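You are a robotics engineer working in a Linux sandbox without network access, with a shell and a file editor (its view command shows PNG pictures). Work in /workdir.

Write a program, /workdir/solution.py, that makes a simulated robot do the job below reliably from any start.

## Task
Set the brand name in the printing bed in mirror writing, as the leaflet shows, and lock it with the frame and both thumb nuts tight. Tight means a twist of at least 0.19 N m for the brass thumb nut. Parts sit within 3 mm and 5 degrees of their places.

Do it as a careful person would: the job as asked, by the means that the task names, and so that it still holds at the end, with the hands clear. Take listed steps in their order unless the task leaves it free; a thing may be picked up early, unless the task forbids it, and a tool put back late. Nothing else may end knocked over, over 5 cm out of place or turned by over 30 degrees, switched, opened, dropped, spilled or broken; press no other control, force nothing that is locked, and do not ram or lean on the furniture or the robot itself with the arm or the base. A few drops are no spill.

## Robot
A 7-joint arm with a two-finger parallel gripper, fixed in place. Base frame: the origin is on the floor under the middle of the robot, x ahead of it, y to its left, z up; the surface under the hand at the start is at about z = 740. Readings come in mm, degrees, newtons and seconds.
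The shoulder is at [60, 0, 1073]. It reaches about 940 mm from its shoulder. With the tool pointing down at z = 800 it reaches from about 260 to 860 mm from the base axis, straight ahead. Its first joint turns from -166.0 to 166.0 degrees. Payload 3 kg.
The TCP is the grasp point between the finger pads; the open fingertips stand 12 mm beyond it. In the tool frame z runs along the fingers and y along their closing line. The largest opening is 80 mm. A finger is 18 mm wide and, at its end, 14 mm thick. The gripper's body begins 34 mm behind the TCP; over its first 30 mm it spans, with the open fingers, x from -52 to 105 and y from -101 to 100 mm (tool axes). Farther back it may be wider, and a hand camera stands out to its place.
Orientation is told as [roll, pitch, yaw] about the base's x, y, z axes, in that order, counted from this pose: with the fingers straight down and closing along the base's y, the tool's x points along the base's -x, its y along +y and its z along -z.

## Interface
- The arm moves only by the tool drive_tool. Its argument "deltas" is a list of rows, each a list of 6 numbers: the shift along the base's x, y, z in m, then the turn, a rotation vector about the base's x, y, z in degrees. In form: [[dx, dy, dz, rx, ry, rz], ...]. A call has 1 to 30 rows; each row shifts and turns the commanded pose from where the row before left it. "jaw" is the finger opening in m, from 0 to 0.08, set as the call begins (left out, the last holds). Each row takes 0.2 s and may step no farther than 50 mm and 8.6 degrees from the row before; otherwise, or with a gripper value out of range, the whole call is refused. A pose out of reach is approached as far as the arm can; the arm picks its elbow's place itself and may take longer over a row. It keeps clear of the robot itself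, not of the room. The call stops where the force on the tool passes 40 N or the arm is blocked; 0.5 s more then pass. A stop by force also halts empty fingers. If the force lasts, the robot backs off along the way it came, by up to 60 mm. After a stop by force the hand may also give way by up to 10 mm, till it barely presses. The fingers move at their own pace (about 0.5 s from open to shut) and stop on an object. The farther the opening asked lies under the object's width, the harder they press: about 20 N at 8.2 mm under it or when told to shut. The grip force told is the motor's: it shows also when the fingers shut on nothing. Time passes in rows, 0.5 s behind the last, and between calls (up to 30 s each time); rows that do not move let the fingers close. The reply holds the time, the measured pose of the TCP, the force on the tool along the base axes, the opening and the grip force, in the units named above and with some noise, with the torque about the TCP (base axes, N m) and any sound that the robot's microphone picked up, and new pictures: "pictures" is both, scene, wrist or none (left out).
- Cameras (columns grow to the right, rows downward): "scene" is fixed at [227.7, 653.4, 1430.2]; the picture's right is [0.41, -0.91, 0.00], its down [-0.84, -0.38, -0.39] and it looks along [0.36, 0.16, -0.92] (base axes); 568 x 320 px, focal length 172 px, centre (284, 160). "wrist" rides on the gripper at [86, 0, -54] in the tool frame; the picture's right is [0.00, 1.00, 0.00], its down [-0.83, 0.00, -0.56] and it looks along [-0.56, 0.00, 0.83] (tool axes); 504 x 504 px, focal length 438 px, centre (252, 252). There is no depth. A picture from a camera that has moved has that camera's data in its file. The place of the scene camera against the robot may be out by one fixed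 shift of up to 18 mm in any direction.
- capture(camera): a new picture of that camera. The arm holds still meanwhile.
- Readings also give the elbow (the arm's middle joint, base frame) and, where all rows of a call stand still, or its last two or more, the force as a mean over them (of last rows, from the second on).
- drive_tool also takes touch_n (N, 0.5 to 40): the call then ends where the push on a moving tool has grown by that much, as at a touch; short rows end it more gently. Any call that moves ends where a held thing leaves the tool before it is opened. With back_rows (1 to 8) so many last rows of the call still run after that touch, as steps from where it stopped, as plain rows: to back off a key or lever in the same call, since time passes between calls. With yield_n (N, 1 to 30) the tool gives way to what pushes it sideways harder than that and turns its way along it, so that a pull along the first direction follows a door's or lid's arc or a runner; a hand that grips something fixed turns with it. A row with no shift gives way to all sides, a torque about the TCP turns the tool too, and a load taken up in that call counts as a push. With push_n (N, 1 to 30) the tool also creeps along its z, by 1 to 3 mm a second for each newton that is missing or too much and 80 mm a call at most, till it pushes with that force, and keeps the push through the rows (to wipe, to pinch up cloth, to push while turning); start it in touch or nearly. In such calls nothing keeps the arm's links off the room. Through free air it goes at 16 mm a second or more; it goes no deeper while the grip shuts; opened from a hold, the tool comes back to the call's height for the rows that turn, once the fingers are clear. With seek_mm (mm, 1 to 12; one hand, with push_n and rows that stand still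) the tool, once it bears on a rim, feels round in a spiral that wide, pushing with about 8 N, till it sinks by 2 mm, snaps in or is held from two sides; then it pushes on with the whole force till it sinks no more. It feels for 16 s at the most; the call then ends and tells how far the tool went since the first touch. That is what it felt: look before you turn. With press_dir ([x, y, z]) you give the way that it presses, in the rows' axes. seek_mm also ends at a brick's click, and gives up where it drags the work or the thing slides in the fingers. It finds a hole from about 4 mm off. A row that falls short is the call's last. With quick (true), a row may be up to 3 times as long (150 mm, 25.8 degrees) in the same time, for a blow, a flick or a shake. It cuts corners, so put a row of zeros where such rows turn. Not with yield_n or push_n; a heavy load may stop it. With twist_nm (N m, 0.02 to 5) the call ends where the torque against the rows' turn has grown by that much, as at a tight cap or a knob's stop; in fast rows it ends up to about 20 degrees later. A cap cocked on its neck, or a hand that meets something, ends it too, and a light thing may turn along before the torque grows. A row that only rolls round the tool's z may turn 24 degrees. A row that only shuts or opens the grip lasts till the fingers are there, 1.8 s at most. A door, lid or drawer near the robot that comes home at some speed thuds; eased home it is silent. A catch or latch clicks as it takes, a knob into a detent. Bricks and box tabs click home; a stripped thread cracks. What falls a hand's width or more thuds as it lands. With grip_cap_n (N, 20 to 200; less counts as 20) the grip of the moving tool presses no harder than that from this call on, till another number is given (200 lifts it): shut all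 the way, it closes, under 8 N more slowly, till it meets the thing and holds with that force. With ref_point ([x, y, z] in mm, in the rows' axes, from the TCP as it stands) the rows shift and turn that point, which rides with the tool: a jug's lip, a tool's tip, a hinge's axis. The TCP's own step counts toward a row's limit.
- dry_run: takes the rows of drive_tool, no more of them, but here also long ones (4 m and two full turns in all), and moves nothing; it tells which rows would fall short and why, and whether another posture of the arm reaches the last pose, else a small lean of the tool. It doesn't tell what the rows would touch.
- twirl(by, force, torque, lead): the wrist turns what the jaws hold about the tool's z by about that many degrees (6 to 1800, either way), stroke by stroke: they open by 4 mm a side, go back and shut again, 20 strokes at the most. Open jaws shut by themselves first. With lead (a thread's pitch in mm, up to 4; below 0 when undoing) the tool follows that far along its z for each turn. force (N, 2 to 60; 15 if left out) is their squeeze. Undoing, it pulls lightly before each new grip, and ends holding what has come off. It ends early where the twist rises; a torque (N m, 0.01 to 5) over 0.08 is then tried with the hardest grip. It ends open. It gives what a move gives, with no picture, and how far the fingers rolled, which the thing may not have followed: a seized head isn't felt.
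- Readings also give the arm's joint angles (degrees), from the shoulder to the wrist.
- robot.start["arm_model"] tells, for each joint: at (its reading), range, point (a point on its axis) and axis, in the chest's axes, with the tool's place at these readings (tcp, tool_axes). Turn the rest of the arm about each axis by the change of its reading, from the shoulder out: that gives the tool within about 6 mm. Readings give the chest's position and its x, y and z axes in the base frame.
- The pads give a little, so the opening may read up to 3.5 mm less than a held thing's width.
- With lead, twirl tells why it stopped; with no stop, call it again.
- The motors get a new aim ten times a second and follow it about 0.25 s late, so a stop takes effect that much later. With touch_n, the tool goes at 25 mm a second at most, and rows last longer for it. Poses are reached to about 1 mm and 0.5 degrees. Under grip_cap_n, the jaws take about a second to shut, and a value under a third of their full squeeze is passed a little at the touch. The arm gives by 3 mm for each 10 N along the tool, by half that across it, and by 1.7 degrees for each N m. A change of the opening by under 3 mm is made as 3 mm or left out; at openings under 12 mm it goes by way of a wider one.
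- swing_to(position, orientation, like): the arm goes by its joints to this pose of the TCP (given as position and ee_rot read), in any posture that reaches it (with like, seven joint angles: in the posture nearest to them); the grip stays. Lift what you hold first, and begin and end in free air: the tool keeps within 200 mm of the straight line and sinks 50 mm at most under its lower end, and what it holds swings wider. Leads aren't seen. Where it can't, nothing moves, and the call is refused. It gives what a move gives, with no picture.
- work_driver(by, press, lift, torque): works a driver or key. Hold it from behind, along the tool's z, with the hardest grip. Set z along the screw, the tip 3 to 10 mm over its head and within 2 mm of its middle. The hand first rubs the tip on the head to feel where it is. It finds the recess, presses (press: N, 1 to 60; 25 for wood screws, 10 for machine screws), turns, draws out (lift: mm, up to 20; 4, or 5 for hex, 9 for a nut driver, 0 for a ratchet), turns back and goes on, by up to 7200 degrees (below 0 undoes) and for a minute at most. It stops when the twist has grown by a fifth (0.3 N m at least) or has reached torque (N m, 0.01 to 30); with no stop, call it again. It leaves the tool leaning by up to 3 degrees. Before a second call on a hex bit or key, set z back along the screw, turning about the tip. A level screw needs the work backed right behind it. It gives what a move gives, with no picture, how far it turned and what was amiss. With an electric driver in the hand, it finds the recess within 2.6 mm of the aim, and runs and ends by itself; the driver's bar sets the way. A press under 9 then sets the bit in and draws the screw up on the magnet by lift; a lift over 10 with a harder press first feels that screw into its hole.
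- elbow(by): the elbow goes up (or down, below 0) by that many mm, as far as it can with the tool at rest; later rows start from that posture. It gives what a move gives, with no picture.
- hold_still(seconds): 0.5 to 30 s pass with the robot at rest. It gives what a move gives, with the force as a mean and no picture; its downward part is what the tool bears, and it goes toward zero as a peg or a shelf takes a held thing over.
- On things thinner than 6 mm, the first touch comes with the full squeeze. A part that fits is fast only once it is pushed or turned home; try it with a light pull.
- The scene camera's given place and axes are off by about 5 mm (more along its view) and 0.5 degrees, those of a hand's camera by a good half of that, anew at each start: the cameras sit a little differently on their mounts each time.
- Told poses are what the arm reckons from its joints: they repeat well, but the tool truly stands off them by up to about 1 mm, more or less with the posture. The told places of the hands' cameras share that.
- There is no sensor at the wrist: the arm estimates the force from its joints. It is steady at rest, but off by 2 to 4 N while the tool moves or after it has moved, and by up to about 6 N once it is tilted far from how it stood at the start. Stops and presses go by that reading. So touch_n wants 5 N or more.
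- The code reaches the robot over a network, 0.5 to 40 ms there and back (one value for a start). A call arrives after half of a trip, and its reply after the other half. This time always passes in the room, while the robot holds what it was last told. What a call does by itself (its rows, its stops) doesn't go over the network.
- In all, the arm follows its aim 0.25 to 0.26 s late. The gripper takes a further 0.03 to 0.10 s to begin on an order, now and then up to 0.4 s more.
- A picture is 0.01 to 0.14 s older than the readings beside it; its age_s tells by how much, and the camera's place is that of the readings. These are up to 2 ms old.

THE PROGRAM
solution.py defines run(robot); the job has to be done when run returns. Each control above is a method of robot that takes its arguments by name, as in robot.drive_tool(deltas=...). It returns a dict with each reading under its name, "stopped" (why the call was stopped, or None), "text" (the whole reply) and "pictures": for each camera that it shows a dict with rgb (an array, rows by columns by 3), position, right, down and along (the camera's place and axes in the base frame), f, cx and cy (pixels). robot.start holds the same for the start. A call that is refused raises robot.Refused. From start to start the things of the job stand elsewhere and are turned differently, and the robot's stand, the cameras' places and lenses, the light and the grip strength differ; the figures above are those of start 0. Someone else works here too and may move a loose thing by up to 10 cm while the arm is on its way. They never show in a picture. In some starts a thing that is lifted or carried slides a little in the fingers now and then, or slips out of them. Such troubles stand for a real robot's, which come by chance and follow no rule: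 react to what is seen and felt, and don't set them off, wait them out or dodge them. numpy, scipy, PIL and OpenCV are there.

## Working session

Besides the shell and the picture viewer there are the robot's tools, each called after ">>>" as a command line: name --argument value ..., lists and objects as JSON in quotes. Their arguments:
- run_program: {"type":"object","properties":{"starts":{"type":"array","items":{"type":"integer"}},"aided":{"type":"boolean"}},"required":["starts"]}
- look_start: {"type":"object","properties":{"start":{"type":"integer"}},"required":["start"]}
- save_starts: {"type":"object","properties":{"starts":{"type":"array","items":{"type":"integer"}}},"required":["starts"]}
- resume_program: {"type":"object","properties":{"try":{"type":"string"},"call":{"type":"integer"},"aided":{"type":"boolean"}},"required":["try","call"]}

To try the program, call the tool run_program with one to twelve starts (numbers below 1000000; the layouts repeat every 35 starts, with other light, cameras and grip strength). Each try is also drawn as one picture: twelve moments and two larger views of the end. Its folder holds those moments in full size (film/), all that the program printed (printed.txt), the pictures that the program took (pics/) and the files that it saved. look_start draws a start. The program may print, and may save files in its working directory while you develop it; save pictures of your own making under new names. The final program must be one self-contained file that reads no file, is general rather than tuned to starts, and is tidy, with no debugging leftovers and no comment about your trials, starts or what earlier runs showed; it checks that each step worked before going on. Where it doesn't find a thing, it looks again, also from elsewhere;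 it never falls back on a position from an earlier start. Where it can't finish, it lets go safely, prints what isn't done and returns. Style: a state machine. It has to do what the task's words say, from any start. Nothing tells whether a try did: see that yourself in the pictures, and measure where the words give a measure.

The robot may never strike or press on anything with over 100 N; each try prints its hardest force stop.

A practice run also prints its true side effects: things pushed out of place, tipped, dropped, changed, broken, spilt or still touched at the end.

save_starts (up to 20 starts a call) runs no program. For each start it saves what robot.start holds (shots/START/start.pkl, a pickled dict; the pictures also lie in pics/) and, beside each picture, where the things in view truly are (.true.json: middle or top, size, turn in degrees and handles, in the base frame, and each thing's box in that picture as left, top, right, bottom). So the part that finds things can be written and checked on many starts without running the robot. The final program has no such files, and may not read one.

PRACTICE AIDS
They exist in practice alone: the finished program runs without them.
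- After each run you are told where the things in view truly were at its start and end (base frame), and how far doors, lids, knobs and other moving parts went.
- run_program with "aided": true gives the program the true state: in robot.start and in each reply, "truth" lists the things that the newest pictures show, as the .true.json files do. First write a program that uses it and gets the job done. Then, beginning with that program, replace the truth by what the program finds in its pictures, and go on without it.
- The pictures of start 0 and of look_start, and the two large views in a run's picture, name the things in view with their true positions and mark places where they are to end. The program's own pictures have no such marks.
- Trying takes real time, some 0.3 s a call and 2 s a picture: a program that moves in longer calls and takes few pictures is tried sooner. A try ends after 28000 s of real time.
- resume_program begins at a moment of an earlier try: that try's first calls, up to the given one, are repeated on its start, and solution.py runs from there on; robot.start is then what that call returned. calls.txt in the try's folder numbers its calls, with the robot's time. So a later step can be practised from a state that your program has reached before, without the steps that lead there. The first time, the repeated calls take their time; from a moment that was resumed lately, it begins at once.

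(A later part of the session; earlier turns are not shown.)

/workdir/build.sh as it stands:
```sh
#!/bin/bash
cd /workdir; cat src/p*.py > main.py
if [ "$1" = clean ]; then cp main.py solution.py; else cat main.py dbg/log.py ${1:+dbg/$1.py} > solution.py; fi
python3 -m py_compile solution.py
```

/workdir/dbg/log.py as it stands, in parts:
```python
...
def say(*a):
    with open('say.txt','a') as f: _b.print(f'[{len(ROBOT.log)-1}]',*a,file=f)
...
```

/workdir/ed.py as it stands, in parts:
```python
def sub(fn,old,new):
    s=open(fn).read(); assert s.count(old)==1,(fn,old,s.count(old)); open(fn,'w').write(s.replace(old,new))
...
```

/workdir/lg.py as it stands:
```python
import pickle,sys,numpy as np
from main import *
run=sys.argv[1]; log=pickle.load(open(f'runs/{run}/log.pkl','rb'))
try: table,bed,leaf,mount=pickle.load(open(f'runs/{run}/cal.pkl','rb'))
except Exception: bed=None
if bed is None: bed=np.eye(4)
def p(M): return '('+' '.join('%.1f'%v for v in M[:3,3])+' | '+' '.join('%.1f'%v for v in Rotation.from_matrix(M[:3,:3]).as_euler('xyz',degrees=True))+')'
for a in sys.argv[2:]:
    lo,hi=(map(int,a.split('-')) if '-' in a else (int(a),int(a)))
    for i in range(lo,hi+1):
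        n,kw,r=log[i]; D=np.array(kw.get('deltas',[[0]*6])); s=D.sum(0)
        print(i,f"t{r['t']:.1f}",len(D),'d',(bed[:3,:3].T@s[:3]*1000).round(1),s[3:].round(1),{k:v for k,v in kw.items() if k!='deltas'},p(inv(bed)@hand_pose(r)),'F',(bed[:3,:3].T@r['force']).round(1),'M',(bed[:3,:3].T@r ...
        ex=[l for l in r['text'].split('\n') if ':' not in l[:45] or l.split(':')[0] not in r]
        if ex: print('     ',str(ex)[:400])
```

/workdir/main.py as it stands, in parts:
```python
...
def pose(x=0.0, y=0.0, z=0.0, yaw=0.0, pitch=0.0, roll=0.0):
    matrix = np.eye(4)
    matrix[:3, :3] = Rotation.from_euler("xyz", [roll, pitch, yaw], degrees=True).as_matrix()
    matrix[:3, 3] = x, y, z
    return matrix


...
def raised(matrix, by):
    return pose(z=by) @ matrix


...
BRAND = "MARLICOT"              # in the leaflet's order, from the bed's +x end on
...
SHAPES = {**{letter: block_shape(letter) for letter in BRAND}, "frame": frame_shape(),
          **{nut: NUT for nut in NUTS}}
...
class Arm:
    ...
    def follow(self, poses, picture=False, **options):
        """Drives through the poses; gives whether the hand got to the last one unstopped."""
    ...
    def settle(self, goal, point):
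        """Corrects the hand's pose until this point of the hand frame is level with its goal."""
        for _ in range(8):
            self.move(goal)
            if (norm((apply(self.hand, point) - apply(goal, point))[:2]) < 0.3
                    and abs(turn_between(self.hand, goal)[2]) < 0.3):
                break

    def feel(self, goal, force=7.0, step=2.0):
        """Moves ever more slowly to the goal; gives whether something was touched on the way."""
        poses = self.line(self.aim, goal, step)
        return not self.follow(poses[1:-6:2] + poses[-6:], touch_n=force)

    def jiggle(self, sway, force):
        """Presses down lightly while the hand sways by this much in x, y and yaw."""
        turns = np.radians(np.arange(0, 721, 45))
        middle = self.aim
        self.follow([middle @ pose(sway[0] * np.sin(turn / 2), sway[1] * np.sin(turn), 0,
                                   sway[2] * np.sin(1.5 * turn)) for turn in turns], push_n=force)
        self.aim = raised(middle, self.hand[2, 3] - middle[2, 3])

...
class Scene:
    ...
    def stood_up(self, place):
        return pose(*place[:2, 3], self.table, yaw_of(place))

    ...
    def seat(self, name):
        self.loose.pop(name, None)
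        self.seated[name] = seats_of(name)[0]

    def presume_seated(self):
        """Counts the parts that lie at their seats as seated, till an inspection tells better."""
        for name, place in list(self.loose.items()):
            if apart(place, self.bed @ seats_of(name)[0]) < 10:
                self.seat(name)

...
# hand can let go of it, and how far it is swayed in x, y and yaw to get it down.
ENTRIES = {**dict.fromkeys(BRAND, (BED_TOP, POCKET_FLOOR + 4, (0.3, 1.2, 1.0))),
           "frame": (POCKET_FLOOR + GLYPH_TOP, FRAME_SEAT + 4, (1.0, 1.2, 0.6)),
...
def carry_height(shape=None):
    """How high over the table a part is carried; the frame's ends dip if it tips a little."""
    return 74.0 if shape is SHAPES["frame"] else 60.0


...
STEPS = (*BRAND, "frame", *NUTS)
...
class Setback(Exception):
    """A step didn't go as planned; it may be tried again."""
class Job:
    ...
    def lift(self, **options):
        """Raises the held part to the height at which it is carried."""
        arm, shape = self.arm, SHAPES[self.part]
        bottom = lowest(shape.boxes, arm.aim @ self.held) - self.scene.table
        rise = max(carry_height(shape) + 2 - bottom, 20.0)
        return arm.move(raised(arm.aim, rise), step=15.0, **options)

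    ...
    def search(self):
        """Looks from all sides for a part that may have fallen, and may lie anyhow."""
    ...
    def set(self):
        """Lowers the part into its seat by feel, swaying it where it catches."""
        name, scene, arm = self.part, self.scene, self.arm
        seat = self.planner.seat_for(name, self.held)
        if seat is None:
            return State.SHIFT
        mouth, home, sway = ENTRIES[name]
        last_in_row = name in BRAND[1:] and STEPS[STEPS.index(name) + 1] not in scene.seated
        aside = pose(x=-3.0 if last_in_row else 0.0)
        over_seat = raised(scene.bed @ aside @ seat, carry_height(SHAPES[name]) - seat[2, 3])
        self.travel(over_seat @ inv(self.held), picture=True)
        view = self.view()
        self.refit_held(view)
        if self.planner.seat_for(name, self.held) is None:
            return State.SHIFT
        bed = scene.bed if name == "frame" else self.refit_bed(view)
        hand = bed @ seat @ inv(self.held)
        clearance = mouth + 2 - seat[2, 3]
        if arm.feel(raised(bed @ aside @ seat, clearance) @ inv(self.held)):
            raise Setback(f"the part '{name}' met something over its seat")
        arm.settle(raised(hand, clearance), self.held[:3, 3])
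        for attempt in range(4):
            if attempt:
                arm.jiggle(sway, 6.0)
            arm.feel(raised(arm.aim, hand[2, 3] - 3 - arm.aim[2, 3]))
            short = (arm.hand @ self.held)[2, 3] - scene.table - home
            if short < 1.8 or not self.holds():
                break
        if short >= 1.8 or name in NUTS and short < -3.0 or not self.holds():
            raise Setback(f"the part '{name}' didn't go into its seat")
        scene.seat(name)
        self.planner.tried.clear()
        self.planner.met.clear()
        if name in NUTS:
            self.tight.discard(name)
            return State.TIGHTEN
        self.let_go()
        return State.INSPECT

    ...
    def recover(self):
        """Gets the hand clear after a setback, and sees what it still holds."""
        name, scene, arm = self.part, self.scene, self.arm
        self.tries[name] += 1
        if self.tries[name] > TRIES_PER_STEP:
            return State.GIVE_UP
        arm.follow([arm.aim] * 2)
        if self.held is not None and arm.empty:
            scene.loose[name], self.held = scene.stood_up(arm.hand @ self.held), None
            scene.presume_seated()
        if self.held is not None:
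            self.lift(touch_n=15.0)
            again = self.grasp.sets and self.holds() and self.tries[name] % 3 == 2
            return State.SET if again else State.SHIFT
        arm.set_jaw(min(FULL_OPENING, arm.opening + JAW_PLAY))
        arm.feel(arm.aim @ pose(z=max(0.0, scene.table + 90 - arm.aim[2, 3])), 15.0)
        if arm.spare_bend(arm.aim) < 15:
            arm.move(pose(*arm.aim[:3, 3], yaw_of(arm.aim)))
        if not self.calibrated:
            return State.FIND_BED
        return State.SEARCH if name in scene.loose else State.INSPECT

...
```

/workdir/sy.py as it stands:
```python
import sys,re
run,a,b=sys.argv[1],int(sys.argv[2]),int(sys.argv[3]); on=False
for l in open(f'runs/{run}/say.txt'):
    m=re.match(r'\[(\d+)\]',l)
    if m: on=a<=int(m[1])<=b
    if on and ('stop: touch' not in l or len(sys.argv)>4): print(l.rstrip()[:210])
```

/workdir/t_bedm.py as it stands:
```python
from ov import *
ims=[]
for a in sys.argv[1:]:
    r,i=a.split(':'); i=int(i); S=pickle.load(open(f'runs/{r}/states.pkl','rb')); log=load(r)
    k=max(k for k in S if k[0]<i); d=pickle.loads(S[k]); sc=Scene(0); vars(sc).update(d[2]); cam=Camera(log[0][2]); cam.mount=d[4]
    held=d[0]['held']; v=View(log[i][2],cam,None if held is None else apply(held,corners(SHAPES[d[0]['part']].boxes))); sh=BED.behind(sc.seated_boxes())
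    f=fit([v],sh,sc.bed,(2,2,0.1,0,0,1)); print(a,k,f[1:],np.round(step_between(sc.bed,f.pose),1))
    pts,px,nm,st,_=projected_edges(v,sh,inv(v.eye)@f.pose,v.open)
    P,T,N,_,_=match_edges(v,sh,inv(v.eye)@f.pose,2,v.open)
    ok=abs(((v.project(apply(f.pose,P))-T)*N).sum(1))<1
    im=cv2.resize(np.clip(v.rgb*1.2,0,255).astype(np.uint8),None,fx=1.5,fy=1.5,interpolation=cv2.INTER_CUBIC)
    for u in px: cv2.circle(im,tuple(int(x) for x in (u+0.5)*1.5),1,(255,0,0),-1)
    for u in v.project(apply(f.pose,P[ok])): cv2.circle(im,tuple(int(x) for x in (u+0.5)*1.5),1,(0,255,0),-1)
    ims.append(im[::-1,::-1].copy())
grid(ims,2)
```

```bash
cd /workdir
python3 - <<'E'
import glob,re,collections,numpy as np
st=collections.defaultdict(list)
for f in sorted(glob.glob('runs/0[23][0-9]_start*/say.txt')):
    b=int(f[5:8])
    if b<26 or b in(33,34): continue
    cur=None
    for l in open(f):
        m=re.match(r'\[(\d+)\] ([A-Z_]+) (.*) t=',l)
        if m:
            if cur: st[cur['n']].append(cur)
            cur=dict(n=m[3],j=0,ch=None,fail='',run=f[5:-8],call=m[1]) if m[2]=='SET' else None
        elif cur:
            if 'jiggle' in l: cur['j']+=1
            m=re.search(r'bed change \((\S+) (\S+) (\S+) \| \S+ \S+ (\S+)\)',l)
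            if m: cur['ch']=[float(m[1]),float(m[2]),float(m[4])]
            if '!!' in l: cur['fail']=l.split('Setback')[-1].strip()
for n,v in st.items():
    ch=np.array([c['ch'] for c in v if c['ch']]) if any(c['ch'] for c in v) else np.zeros((1,3))
    print(n,len(v),'jig',collections.Counter(c['j'] for c in v),'x',np.percentile(ch[:,0],[0,5,50,95,100]).round(1),'y',np.percentile(ch[:,1],[0,5,50,95,100]).round(1))
    for c in v:
        if c['j'] or ('seat' in c['fail']): print('     ',c['run'],c['call'],c['j'],c['ch'],c['fail'])
E
```

```text
M 107 jig Counter({0: 96, 3: 7, 1: 4}) x [-1.6 -0.8 -0.1  1.1  1.2] y [-1.3 -0.4 -0.   0.4  0.7]
      026_start11 30 1 [-0.4, -0.0, -0.1] 
      026_start16 33 1 [-0.5, 0.2, 0.0] 
      028_start21 74 1 [-0.1, 0.2, -0.0] 
      029_start29 47 1 [-0.4, 0.4, 0.0] 
      035_start108 31 0 [-0.6, -0.0, 0.2] the part 'M' met something over its seat
      035_start111 49 3 [1.2, 0.7, -0.1] the part 'M' didn't go into its seat
      035_start111 90 3 [1.2, 0.1, 0.0] the part 'M' didn't go into its seat
      035_start111 128 3 [1.0, 0.5, 0.0] the part 'M' didn't go into its seat
      035_start111 184 3 [1.2, 0.4, -0.0] the part 'M' didn't go into its seat
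      035_start111 196 3 [1.2, 0.4, 0.0] the part 'M' didn't go into its seat
      035_start111 226 3 [1.1, 0.1, -0.0] the part 'M' didn't go into its seat
      035_start114 45 3 [0.3, 0.2, -0.1] the part 'M' didn't go into its seat
A 105 jig Counter({0: 104, 1: 1}) x [-1.1 -0.8 -0.3  0.3  1.8] y [-0.6 -0.5 -0.   0.5  1.2]
      027_start29 102 1 [-0.3, 0.4, 0.1] 
R 94 jig Counter({0: 91, 1: 3}) x [-1.2 -1.  -0.4  0.2  0.7] y [-0.7 -0.6 -0.1  0.5  0.7]
      026_start16 74 1 [-1.1, -0.3, 0.0] 
      026_start5 71 1 [-1.0, -0.1, 0.0] 
      035_start114 131 1 [-0.3, 0.1, 0.0] 
L 95 jig Counter({0: 94, 3: 1}) x [-0.9 -0.7 -0.2  0.3  0.4] y [-0.7 -0.6 -0.1  0.4  0.5]
      028_start31 379 3 [-0.6, -0.3, 0.0] the part 'L' didn't go into its seat
I 87 jig Counter({0: 83, 3: 2, 1: 1, 2: 1}) x [-1.1 -0.8 -0.2  0.3  0.5] y [-0.7 -0.5 -0.1  0.4  0.5]
      027_start0 213 1 [-0.3, 0.2, -0.1] 
      028_start31 433 3 [-0.4, -0.3, -0.1] the part 'I' didn't go into its seat
      028_start31 478 3 [-0.2, -0.5, -0.0] the part 'I' didn't go into its seat
      028_start31 526 2 [-0.1, -0.1, 0.0] 
C 85 jig Counter({0: 84, 1: 1}) x [-1.3 -0.8 -0.2  0.3  0.5] y [-0.8 -0.6 -0.1  0.5  0.5]
      026_start27 125 1 [0.5, -0.1, -0.0] 
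O 97 jig Counter({0: 93, 1: 3, 3: 1}) x [-1.2 -0.8 -0.4  0.1  0.4] y [-0.8 -0.6 -0.1  0.3  0.5]
      027_start24 239 1 [-0.5, 0.3, -0.1] 
      030_start62 164 3 [-0.8, -0.2, -0.1] the part 'O' didn't go into its seat
      035_start105 151 1 [0.4, -0.2, -0.0] 
      035_start129 206 1 [-0.5, 0.3, -0.2] 
T 89 jig Counter({0: 83, 1: 6}) x [-0.8 -0.7 -0.1  0.3  0.6] y [-0.8 -0.6 -0.1  0.4  0.7]
      027_start28 269 1 [-0.4, 0.6, 0.1] 
      028_start25 245 1 [0.2, -0.2, -0.0] 
      029_start11 162 1 [-0.1, -0.4, -0.2] 
      029_start29 276 1 [-0.1, 0.4, -0.1] 
      035_start105 187 1 [-0.0, -0.4, -0.1] 
      035_start120 235 1 [0.1, -0.3, -0.1] 
frame 114 jig Counter({0: 110, 3: 3, 1: 1}) x [0. 0. 0. 0. 0.] y [0. 0. 0. 0. 0.]
      028_start7 252 0 None the part 'frame' didn't go into its seat
      030_start57 247 1 None 
      031_start90 297 0 None the part 'frame' met something over its seat
      031_start90 301 3 None the part 'frame' didn't go into its seat
      031_start94 281 3 None the part 'frame' didn't go into its seat
      031_start94 293 3 None the part 'frame' didn't go into its seat
first nut 115 jig Counter({0: 109, 1: 6}) x [-1.1 -0.9 -0.3  0.2  0.5] y [-2.  -1.4  0.1  0.8  1.3]
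      026_start15 268 1 [-0.8, 0.2, 0.0] 
      029_start10 381 1 [-0.3, -1.6, -0.0] 
      029_start13 450 1 [0.1, -2.0, 0.0] 
      029_start23 419 1 [-0.9, 0.6, 0.1] 
      030_start58 275 1 [-0.4, -1.5, 0.0] 
      035_start132 273 1 [-0.4, -1.1, 0.0] 
second nut 111 jig Counter({0: 111}) x [-1.1 -0.9 -0.1  0.6  0.9] y [-0.6 -0.4  0.2  0.8  1. ]
```

```bash
cd /workdir; python3 lg.py 035_start114 45-60 | cut -c1-200; python3 sy.py 035_start114 44 62 | cut -c1-200; echo; python3 lg.py 035_start108 31-36 | cut -c1-200;  python3 sy.py 035_start108 30 40 | cut -c1-200; echo; python3 lg.py 030_start62 164-180 | cut -c1-200; python3 sy.py 030_start62 163 182 | cut -c1-200; python3 t_bedm.py 035_start114:46 035_start108:32 030_start62:165 026_start11:31
```

```text
45 t117.2 6 d [ 0.   0.  62.2] [-0.  0. -0.] {'pictures': 'wrist'} (-267.9 197.7 88.9 | 0.3 0.0 119.8) F [ 0.3 -0.4 -2. ] M [0.05 0.14 0.03] w 35.4  
46 t122.0 21 d [ 344.3 -197.5   -2. ] [-0.1 -0.3 60.2] {'pictures': 'wrist'} (75.8 0.0 87.2 | 0.0 0.1 -179.8) F [ 0.4  0.4 -0.2] M [0.02 0.2  0.1 ] w 35.4  
47 t125.0 12 d [  0.1   0.3 -36.4] [ 0.  -0.2 -0.2] {'touch_n': 7.0} (76.0 0.0 51.3 | 0.0 0.1 -179.8) F [2.6 0.7 0.2] M [-0.16  0.53 -0.01] w 35.4  
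48 t125.7 1 d [ 0.   0.2 -0.3] [-0.  -0.1 -0.1] {} (75.8 -0.2 51.1 | -0.1 0.6 179.7) F [ 0.7 -0.3  0.8] M [0.09 0.37 0.  ] w 35.4  
49 t126.4 1 d [ 0.1  0.3 -0.2] [-0.1  0.1  0.1] {} (75.9 0.0 51.3 | -0.1 0.6 179.7) F [ 0.6 -0.4  0.8] M [0.09 0.36 0.  ] w 35.4  
50 t127.2 1 d [ 0.1  0.2 -0.3] [-0.1  0.1  0.1] {} (76.1 0.2 50.3 | 0.5 0.3 179.7) F [ 1.2 -0.5  0.6] M [0.02 0.22 0.06] w 35.4  
51 t127.9 1 d [-0.   0.1  0.2] [ 0.2 -0.   0.1] {} (75.7 0.8 50.2 | 0.1 0.2 -179.9) F [ 0.3 -0.8 -0.6] M [0.14 0.15 0.09] w 35.4  
52 t128.6 1 d [ 0.2 -0.2  0.2] [ 0.  -0.1 -0.1] {} (75.8 0.8 50.3 | 0.1 0.2 -179.9) F [ 0.6 -1.1 -0.7] M [0.15 0.17 0.09] w 35.4  
53 t129.3 1 d [ 0.1 -0.2  0.2] [ 0.  -0.1 -0.1] {} (76.3 0.0 51.4 | 0.1 0.2 -179.9) F [ 0.8 -0.9  1.1] M [0.17 0.12 0.08] w 35.4  
54 t130.0 1 d [-0.1  0.2 -0.4] [ 0.  -0.1 -0.1] {} (76.2 0.8 50.7 | 0.0 0.7 179.6) F [ 0.6 -2.2 -0.7] M [0.24 0.17 0.01] w 35.4  
55 t130.8 1 d [-0.1 -0.2 -0. ] [-0.   0.2  0.2] {} (76.2 0.0 50.4 | 0.1 0.4 180.0) F [ 1.5 -0.9 -3.4] M [0.16 0.29 0.08] w 35.4  
56 t131.8 7 d [  0.    0.  -14.9] [-0.  0.  0.] {'touch_n': 7.0} (76.4 0.0 48.5 | 0.1 0.4 180.0) F [ 1.7 -0.8 -0.3] M [0.14 0.42 0.11] w 35.4 STOP 
57 t135.7 17 d [0. 0. 0.] [-0. -0. -0.] {'push_n': 6.0} (76.4 1.0 48.4 | 0.2 0.5 180.0) F [-0.7 -1.1  4.4] M [ 0.21 -0.09  0.06] w 35.4  
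58 t136.7 6 d [  0.    0.  -12.7] [ 0. -0. -0.] {'touch_n': 7.0} (76.3 1.0 48.2 | 0.2 0.7 179.9) F [-0.8 -0.8  0.3] M [0.09 0.2  0.14] w 35.4 STOP 
59 t140.7 17 d [0. 0. 0.] [-0.  0. -0.] {'push_n': 6.0} (76.7 0.9 48.1 | 0.1 0.9 180.0) F [0.4 0.3 5.3] M [-0.04  0.15  0.05] w 35.4  
60 t141.7 6 d [  0.    0.  -12.4] [ 0. -0. -0.] {'touch_n': 7.0} (76.6 1.0 48.2 | 0.2 0.5 180.0) F [ 0.1  1.7 -1.1] M [-0.14  0.04 -0.01] w 35.4 STOP 
[45]     held (0.6 -0.1 -26.8 | 0.2 0.3 -179.9) change (0.5 0.0 -0.1 | -0.2 -0.3 0.1) m0.54 s1.00
[45]     width 35.4 force 27.8 [0.3, -0.4, -2.0]
[45] SET M t=117
[46]     held (0.3 0.1 -26.5 | 0.1 0.4 -179.8) change (-0.4 0.1 0.3 | 0.1 -0.1 0.1) m0.62 s1.00
[46]     bed change (0.3 0.2 -0.0 | 0.0 0.0 -0.1) m0.68 s0.32
[56]     jiggle
[58]     jiggle
[60]     jiggle
[62]   !! Setback the part 'M' didn't go into its seat
[62] RECOVER M t=147

31 t84.5 6 d [ 0.   0.  62.1] [ 0.  0. -0.] {'pictures': 'wrist'} (-35.9 -118.4 88.7 | 0.1 -0.1 79.2) F [-0.5  1.6 -0.7] M [-0.28 -0.28  0.09] w 35.4  
32 t89.0 19 d [111.4 119.3  -2.1] [-4.00e-01  1.00e-01  1.01e+02] {'pictures': 'wrist'} (76.4 1.3 85.8 | -0.3 0.6 -179.3) F [-0.1  1.6 -0.8] M [-0.22  0.03  0.31] w 35.4  
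33 t93.1 12 d [ -1.1   0.1 -35.6] [ 0.1  0.3 -0.1] {'touch_n': 7.0} (75.1 2.0 53.1 | 0.1 0.4 -179.4) F [0.3 0.8 3. ] M [-0.15 -0.14  0.15] w 26.9 STOP 
34 t94.0 2 d [0. 0. 0.] [0. 0. 0.] {} (75.1 2.0 53.1 | 0.1 0.3 -179.4) F [0.4 0.6 3.1] M [-0.12 -0.15  0.15] w 26.9  
35 t96.0 3 d [ 0.   0.  35.7] [0. 0. 0.] {'touch_n': 15.0} (76.0 1.1 87.7 | 0.2 0.3 -179.4) F [ 0.6  0.6 -1.4] M [-0.18 -0.06  0.18] w 26.9  
36 t99.5 9 d [-59.4 -95.5  -1.5] [ 0.2  0.  -0.4] {} (16.1 -94.0 86.4 | 0.0 0.2 -179.9) F [ 1.1  0.9 -0.4] M [-0.16  0.01  0.18] w 26.9  
[31]     held (0.3 -0.0 -26.7 | 0.2 0.3 -180.0) change (-0.1 0.0 0.3 | -0.2 -0.5 0.0) m0.58 s1.00
[31]     width 35.4 force 42.6 [0.8, 1.5, -0.7]
[31] SET M t=84
[32]     held (0.1 0.0 -26.6 | 0.0 0.2 -179.9) change (-0.1 0.0 0.1 | 0.1 0.2 0.1) m0.50 s1.00
[32]     bed change (-0.6 -0.0 0.0 | 0.0 0.0 0.2) m0.82 s0.35
[33]   !! Setback the part 'M' met something over its seat
[33] RECOVER M t=93
[35] SHIFT M t=96
[40]     to (15.7 -94.6 0.0 | 0.0 0.0 -0.0) TRUE ([12.2, -94.3, 15.7], 0, 0)
[40] INSPECT M t=106

164 t388.1 5 d [ 0.  0. 57.] [ 0. -0.  0.] {'pictures': 'wrist'} (210.8 -2.6 83.4 | -0.1 -0.1 24.0) F [ 0.8 -1.9 -0.9] M [ 0.21  0.13 -0.02] w 35.3  
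165 t394.1 26 d [-268.9    2.6   -2.4] [  0.    0.4 156. ] {'pictures': 'wrist'} (-57.9 0.0 81.5 | 0.0 0.5 -179.8) F [ 0.2 -1.7  0.3] M [ 0.12 -0.08 -0.18] w 35.0  
166 t396.2 8 d [ -1.9  -0.  -20.5] [-3.  -0.  -0.3] {'touch_n': 7.0} (-57.8 0.3 80.2 | -0.1 1.2 -180.0) F [ 0.3 -2.   1.6] M [-0.05  0.01 -0.13] w 35.0 STOP 
167 t397.0 1 d [  0.8  -0.2 -19.4] [-2.3  0.1 -0.2] {} (-61.7 0.4 77.6 | -0.2 3.4 179.6) F [-3.6 -9.6 25.8] M [ 0.19 -0.21  0.  ] w 35.0  
168 t397.8 1 d [  4.7  -0.3 -16.8] [-0.1  0.2  0.2] {} (-61.3 0.9 72.4 | -0.4 3.7 179.5) F [ 0.3 -1.9 -1.9] M [ 0.13 -0.04  0.11] w 35.0 STOP 
169 t398.6 1 d [  4.3  -0.8 -11.6] [0.2 0.4 0.3] {} (-60.9 1.7 72.4 | -0.4 3.1 -179.9) F [-1.9 -4.9 18. ] M [-0.08 -0.09 -0.04] w 35.0  
170 t399.3 1 d [  3.9  -1.6 -11.6] [-0.4  0.4 -0.3] {} (-57.2 2.6 65.1 | -0.6 3.6 179.7) F [-1.8 -0.7 22. ] M [ 0.3  -0.25  0.16] w 35.3  
171 t400.1 1 d [ 0.2 -2.5 -4.3] [0.1 0.6 0. ] {} (-57.7 2.6 64.2 | -0.4 3.6 179.9) F [-3.6  4.1 26.8] M [ 0.26 -0.33  0.21] w 35.3  
172 t400.9 1 d [ 0.7 -2.5 -3.4] [ 0.1  0.4 -0.1] {} (-57.7 2.5 64.2 | -0.4 3.5 179.6) F [-4.6  8.2 31.6] M [ 0.32 -0.4   0.23] w 35.3  
173 t401.6 1 d [ 0.7 -2.4 -3.4] [0.  0.4 0.2] {} (-56.9 1.6 64.4 | -0.3 3.2 179.9) F [-6.   9.8 36.8] M [ 0.18 -0.39  0.1 ] w 35.3  
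174 t402.5 1 d [-0.  -0.7 -1.8] [-0.2  0.2 -0.1] {} (-57.2 1.3 64.0 | -0.2 3.7 179.8) F [-0.3 -0.9  0.5] M [-0.03 -0.09 -0.08] w 35.3 STOP 
175 t403.6 8 d [  0.    0.  -18.2] [ 0. -0.  0.] {'touch_n': 7.0} (-57.8 1.3 63.7 | -0.2 3.7 179.8) F [ 0.3 -1.3  0.5] M [-0.01 -0.09 -0.15] w 35.3 STOP 
176 t407.5 17 d [0. 0. 0.] [ 0. -0. -0.] {'push_n': 6.0} (-57.8 3.0 62.8 | -0.4 3.6 179.8) F [-0.3 -2.2  5.1] M [ 0.12  0.12 -0.07] w 35.3  
177 t408.6 7 d [  0.   0. -17.] [ 0. -0.  0.] {'touch_n': 7.0} (-57.3 2.5 63.1 | -0.3 3.6 179.8) F [ 0.4 -2.3  1.5] M [0.1  0.17 0.04] w 35.3 STOP 
178 t412.5 17 d [ 0. -0.  0.] [ 0. -0. -0.] {'push_n': 6.0} (-57.8 2.5 62.3 | -0.2 3.8 179.5) F [ 0.1 -1.9  5.4] M [ 0.05  0.02 -0.11] w 35.3  
179 t413.6 7 d [  0.    0.  -16.5] [ 0. -0.  0.] {'touch_n': 7.0} (-57.8 2.4 62.4 | -0.1 3.8 179.6) F [ 0.2 -1.6  0. ] M [ 0.17  0.08 -0.22] w 35.3 STOP 
180 t417.5 17 d [-0. -0. -0.] [-0. -0. -0.] {'push_n': 6.0} (-57.9 2.4 62.3 | -0.5 3.7 179.6) F [-2.2 -0.9  5. ] M [ 0.16 -0.04 -0.06] w 35.3  
[164]     held (1.1 0.0 -26.0 | 0.1 0.4 -179.9) change (0.2 0.0 0.3 | -0.1 -0.5 0.1) m0.68 s0.95
[164]     width 35.3 force 35.8 [-1.9, -0.8, -0.9]
[164] SET O t=388
[165]     held (2.1 0.0 -36.7 | 0.0 3.5 -179.8) change (-0.4 0.0 -10.8 | 0.1 -3.1 0.2) m0.66 s1.00
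[165]     bed change (-0.8 -0.2 0.0 | 0.0 0.0 -0.1) m0.53 s0.44
[168]     stop: stopped in row 1: the force on the tool passed its limit at 40 N (the readings are from after the stop); the c [709.1, 261.8, 813.3] [-1.9, -0.3, -1.9] 35.0
[174]     stop: stopped in row 1: the force on the tool passed its limit at 41 N (the readings are from after the stop); the c [709.5, 257.7, 804.9] [-0.9, 0.3, 0.5] 35.3
[175]     jiggle
[177]     jiggle
[179]     jiggle
[181]   !! Setback the part 'O' didn't go into its seat
[181] RECOVER O t=418
035_start114:46 (45, 'set') (np.float64(0.6740331491712708), np.float64(0.3197879858657244)) [ 0.3  0.3 -0.   0.   0.  -0.1]
035_start108:32 (31, 'set') (np.float64(0.8324873096446701), np.float64(0.3517857142857143)) [-0.6 -0.1  0.   0.   0.   0.2]
030_start62:165 (164, 'set') (np.float64(0.5239852398523985), np.float64(0.44426229508196724)) [-0.8 -0.2  0.   0.   0.  -0.1]
026_start11:31 (30, 'set') (np.float64(0.7357142857142858), np.float64(0.23809523809523808)) [-0.4  0.1  0.   0.   0.  -0.1]
```

View /workdir/v/a.png

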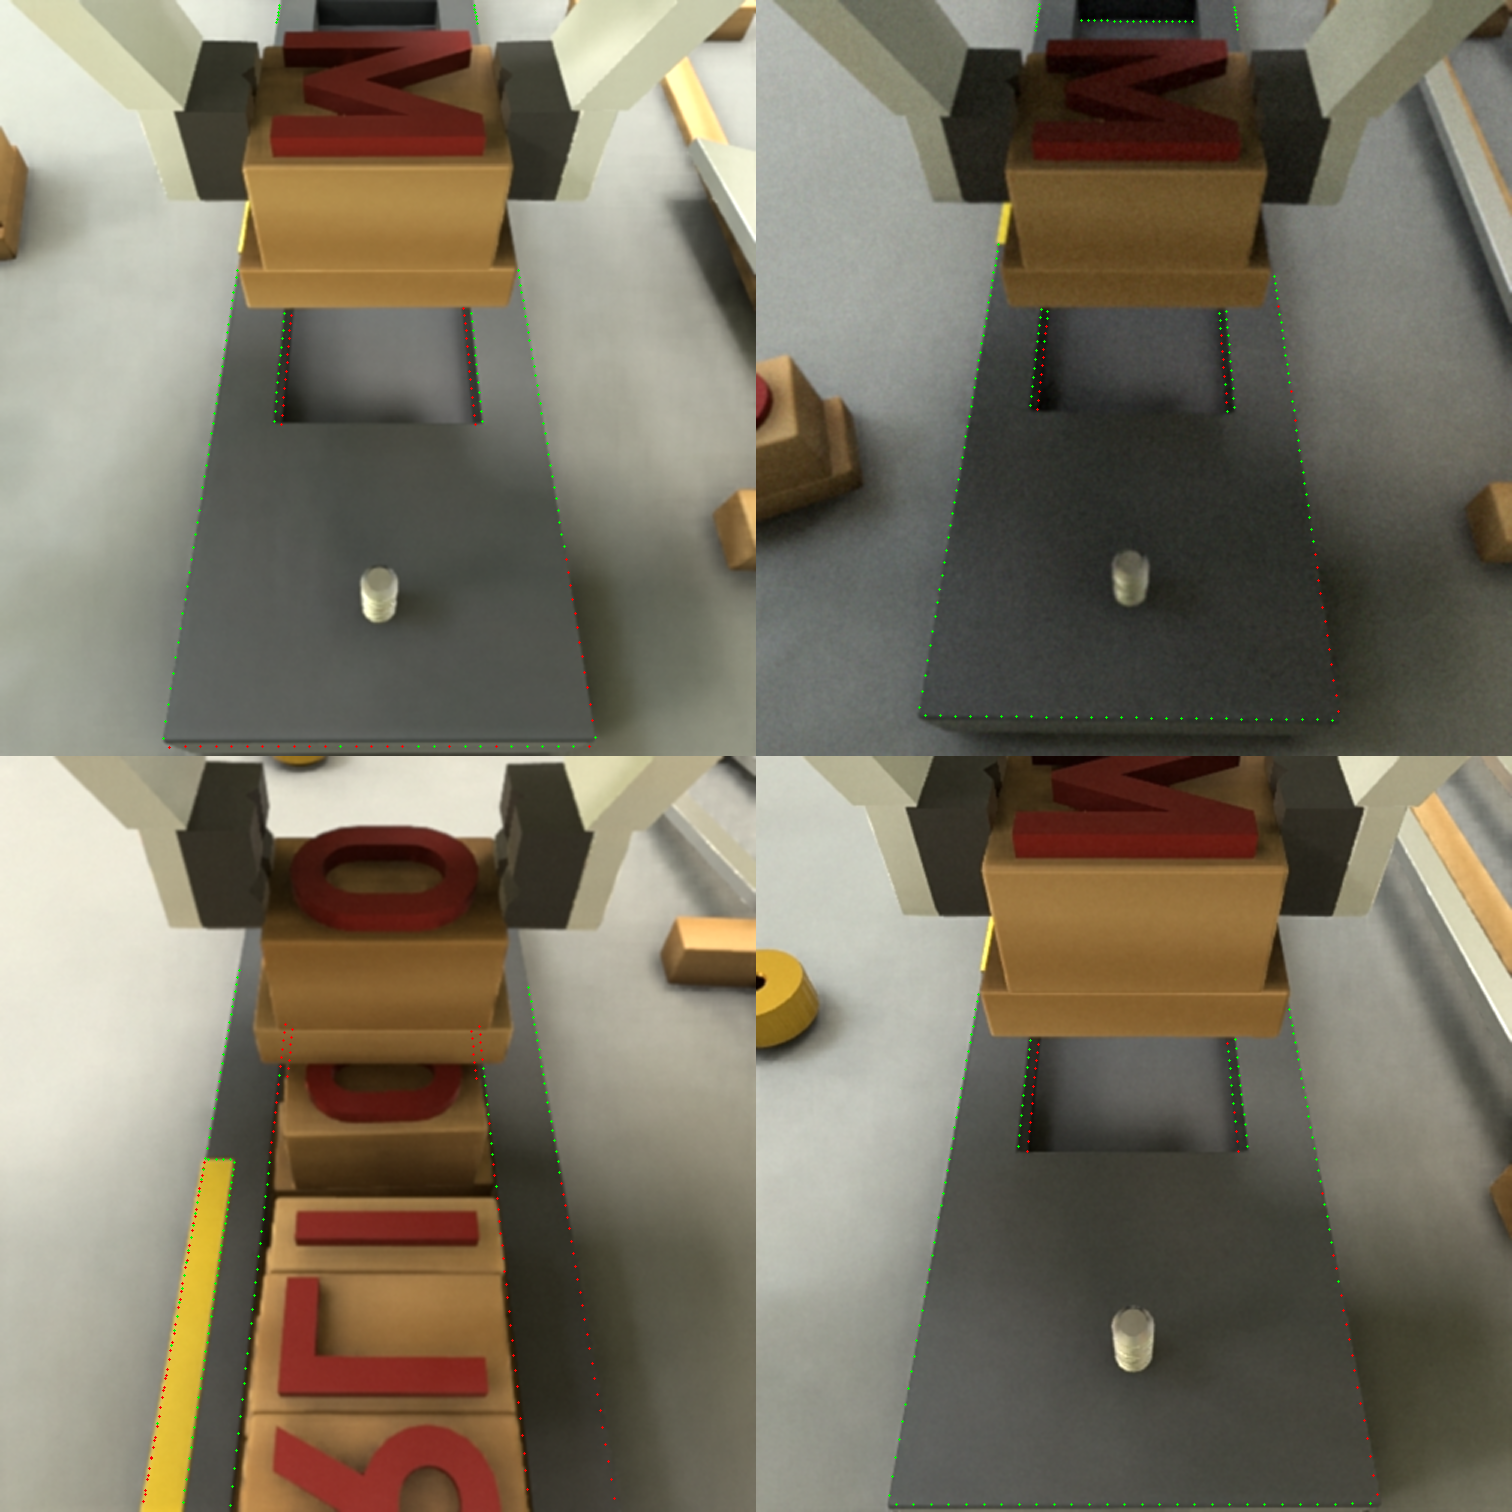

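```bash
cd /workdir; cat ed.py; python3 - <<'E'
from ed import *
sub(p6,'''        """Lowers the part into its seat by feel, swaying it where it catches."""
''','''        """Lowers the part into its seat by feel, swaying it ever more widely while it catches.

        A letter comes down aside, and closes up once it is beside its neighbour or the end wall.
        """
''')
sub(p6,'''        last_in_row = name in BRAND[1:] and STEPS[STEPS.index(name) + 1] not in scene.seated
        aside = pose(x=-3.0 if last_in_row else 0.0)
        over_seat = raised(scene.bed @ aside @ seat, carry_height(SHAPES[name]) - seat[2, 3])
''','''        aside = pose(x=-3.0 if name in BRAND else 0.0) @ seat
        over_seat = raised(scene.bed @ aside, carry_height(SHAPES[name]) - seat[2, 3])
''')
sub(p6,'''        hand = bed @ seat @ inv(self.held)
        clearance = mouth + 2 - seat[2, 3]
        if arm.feel(raised(bed @ aside @ seat, clearance) @ inv(self.held)):
            raise Setback(f"the part '{name}' met something over its seat")
        arm.settle(raised(hand, clearance), self.held[:3, 3])
        for attempt in range(4):
            if attempt:
                arm.jiggle(sway, 6.0)
''','''        hand, hand_aside = (bed @ place @ inv(self.held) for place in (seat, aside))
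        clearance = mouth + 2 - seat[2, 3]
        if arm.feel(raised(hand_aside, clearance)):
            raise Setback(f"the part '{name}' met something over its seat")
        arm.settle(raised(hand_aside if name == BRAND[0] else hand, clearance), self.held[:3, 3])
        for scale in (0.0, 1.0, 1.5, 2.0):
            if scale:
                arm.jiggle(scale * np.array(sway), 6.0)
''')
sub(p6,'''didn't go into its seat")
        scene.seat(name)
''','''didn't go into its seat")
        if name == BRAND[0]:
            arm.feel(raised(hand, 1.0), 5.0)
        scene.seat(name)
''')
sub(p6,'''        arm.follow([arm.aim] * 2)
        if self.held is not None and arm.empty:
            scene.loose[name], self.held = scene.stood_up(arm.hand @ self.held), None
            scene.presume_seated()
        if self.held is not None:
            self.lift(touch_n=15.0)
            again''','''        arm.follow([arm.aim] * 2)
        if self.held is not None and not arm.empty:
            self.lift(touch_n=15.0)
        if self.held is not None and arm.empty:
            scene.loose[name], self.held = scene.stood_up(arm.hand @ self.held), None
            scene.presume_seated()
        if self.held is not None:
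            again''')
sub(p5,"POCKET_FLOOR + 4, (0.3, 1.2, 1.0))","POCKET_FLOOR + 4, (0.7, 1.2, 1.0))")
E
python3 resume.py 035_start111 49 set; cat dbg/moved.py; cat dbg/drops.py
```

```text
def sub(fn,old,new):
    s=open(fn).read(); assert s.count(old)==1,(fn,old,s.count(old)); open(fn,'w').write(s.replace(old,new))
def between(fn,a,b,new):
    s=open(fn).read(); i=s.index(a); j=s.index(b,i); open(fn,'w').write(s[:i]+new+s[j:])
p1,p2,p3,p4,p5,p6=['src/'+n+'.py' for n in 'p1_shapes p2_vision p3_find p4_arm p5_scene p6_job'.split()]
(49, 'set')


# harness: the program's idea of the bed is put out, as if the bed had been moved; plus two drops
def experiment(robot):
    rng=np.random.default_rng(int(robot.start['pictures']['wrist']['rgb'].sum())%100000)
    moves={str(rng.choice(list(BRAND))),str(rng.choice(['frame',*NUTS]))}
    todo={str(rng.choice(list(BRAND))),str(rng.choice(['frame',*NUTS]))}
    say('MOVES',sorted(moves),'DROPS',sorted(todo))
    st=Job.set
    def set_(self):
        if self.part in moves:
            moves.discard(self.part); a=rng.uniform(0,6.283); d=rng.uniform(15,90)
            off=pose(d*np.cos(a),0.5*d*np.sin(a),0,rng.uniform(-7,7)); self.scene.bed=self.scene.bed@off; say('  MOVED bed',_p(off))
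        return st(self)
    Job.set=set_
    tr=Job.travel
    def travel(self,goal,**o):
        if self.held is not None and self.part in todo and o.get('picture'):
            todo.discard(self.part)
            way=self.planner.way(goal,self.arm.opening,[(SHAPES[self.part],self.held)])
            k=int(rng.integers(len(way)))
            self.arm.follow(way[:k+1]); self.arm.set_jaw(self.arm.opening+rng.uniform(2,8)); self.arm.set_jaw(0.0)
            say('  DROPPED',self.part,'at',_p(inv(self.scene.bed)@self.arm.hand@self.held))
            raise Setback('dropped on purpose')
        return tr(self,goal,**o)
    Job.travel=travel
    Job(robot).run()


# harness: lets parts fall on purpose over the bed
def experiment(robot):
    rng=np.random.default_rng(int(robot.start['pictures']['wrist']['rgb'].sum())%100000)
    todo=set(rng.choice(list(BRAND),DROP_LETTERS,replace=False))|set(DROP_OTHERS)
    say('DROPS',sorted(todo))
    tr=Job.travel
    def travel(self,goal,**o):
        if self.held is not None and self.part in todo and o.get('picture'):
            todo.discard(self.part)
            way=self.planner.way(goal,self.arm.opening,[(SHAPES[self.part],self.held)])
            d=rng.uniform(0,60); k=max(i for i,h in enumerate(way) if i==0 or apart(h,goal)>d)
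            a,b=way[k],way[min(k+1,len(way)-1)]
            at=self.arm.line(a,b,3.0); at=at[rng.integers(len(at))]
            self.arm.follow(way[:k+1]+[at]); self.arm.set_jaw(self.arm.opening+rng.uniform(2,8)); self.arm.set_jaw(0.0)
            say('  DROPPED',self.part,'at',_p(inv(self.scene.bed)@self.arm.hand@self.held))
            raise Setback('dropped on purpose')
        return tr(self,goal,**o)
    Job.travel=travel
    Job(robot).run()
DROP_LETTERS=2; DROP_OTHERS=['frame',*NUTS]
```

>>> resume_program --try "035_start111" --call 49 --aided true

```text
start 111: the program ran to its end; ended at 1261 s after 597 calls; force stops 0; side effects: none; picture: runs/036_start111/film.png
truly, at the start (base frame, mm): letter m block middle [579.0, 491.0, 756.0], turned 15.0 degrees; letter a block middle [603.0, 600.0, 756.0], turned -161.0 degrees; letter r block middle [495.0, 251.0, 756.0], turned -171.0 degrees; letter l block middle [728.0, 23.0, 756.0], turned 18.0 degrees; letter i block middle [623.0, 36.0, 756.0], turned -151.0 degrees; letter c block middle [508.0, 459.0, 756.0], turned 133.0 degrees; letter o block middle [533.0, 365.0, 756.0], turned -160.0 degrees; letter t block middle [495.0, 97.0, 756.0], turned -3.0 degrees; locking frame middle [717.0, 400.0, 751.0], turned -97.0 degrees; brass thumb nut middle [687.0, 83.0, 747.0], turned 34.0 degrees; printing bed middle [608.0, 250.0, 759.0], turned -90.0 degrees; frame rest middle [719.0, 293.0, 747.0], turned -100.0 degrees
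truly, at the end (base frame, mm): letter m block middle [608.0, 174.0, 768.0], turned -90.0 degrees; letter a block middle [608.0, 202.0, 768.0], turned -90.0 degrees; letter r block middle [608.0, 226.0, 768.0], turned -90.0 degrees; letter l block middle [608.0, 248.0, 768.0], turned -90.0 degrees; letter i block middle [608.0, 264.0, 768.0], turned -90.0 degrees; letter c block middle [608.0, 282.0, 768.0], turned -90.0 degrees; letter o block middle [608.0, 305.0, 768.0], turned -91.0 degrees; letter t block middle [608.0, 329.0, 768.0], turned -91.0 degrees; locking frame middle [608.0, 250.0, 764.0], turned -90.0 degrees; brass thumb nut middle [608.0, 380.0, 774.0], turned -128.0 degrees; brass thumb nut middle [607.0, 120.0, 774.0], turned 59.0 degrees; printing bed middle [608.0, 250.0, 759.0], turned -90.0 degrees; frame rest middle [720.0, 296.0, 747.0], turned -100.0 degrees; leaflet middle [956.0, 278.0, 873.0], turned -84.0 degrees
truly, parts that move: light switch rocker turns from -7 (shut) to 7 (open) degrees: 7 at the start, 7 to 7 on the way, 7 at the end
real 1476 cpu 36 calls 598
```

```bash
cd /workdir; grep -E '!!|NO|jiggle|SEARCH|silh|stop: [^t]' runs/036*/say.txt | cut -c1-200; rm dbg/_resume.py; ./build.sh; cp -r src src_v9
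```

```text
[23]     stop: stopped in row 5: the held thing left the tool; the commanded pose is now the measured one [605.2, 595.7, 821.3] [1.9, 0.5, 2.0] 0.0 
[23]   !! Setback the part 'A' wasn't lifted
[26] SEARCH A t=183
[40]     stop: stopped in row 5: the held thing left the tool; the commanded pose is now the measured one [603.9, 598.6, 820.2] [1.2, 0.5, 0.4] 0.0 
[40]   !! Setback the part 'A' wasn't lifted
[43] SEARCH A t=231
[96]     jiggle
[176]     stop: stopped in row 6: the held thing left the tool; the commanded pose is now the measured one [523.5, 157.4, 828.6] [0.7, -2.0, 1.9] 0.0 
[176]   !! Setback the arm was stopped on its way
[179] SEARCH T t=560
[202] SEARCH frame t=630
[229]     stop: stopped in row 20: the held thing left the tool; the commanded pose is now the measured one [606.7, 251.6, 827.2] [0.9, 0.6, 2.8] 0.0 
[229]   !! Setback the arm was stopped on its way
[232] SEARCH frame t=711
[244]     stop: stopped in row 13: the held thing left the tool; the commanded pose is now the measured one [495.9, 413.9, 828.6] [1.6, 1.3, 1.7] 1.2 
[244]   !! Setback the arm was stopped on its way
[247] SEARCH frame t=754
[261]     stop: stopped in row 5: the held thing left the tool; the commanded pose is now the measured one [495.7, 415.4, 805.2] [0.2, -0.6, 2.2] 0.8 
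[261]   !! Setback the part 'frame' wasn't lifted
[264] SEARCH frame t=800
[299]     jiggle
```

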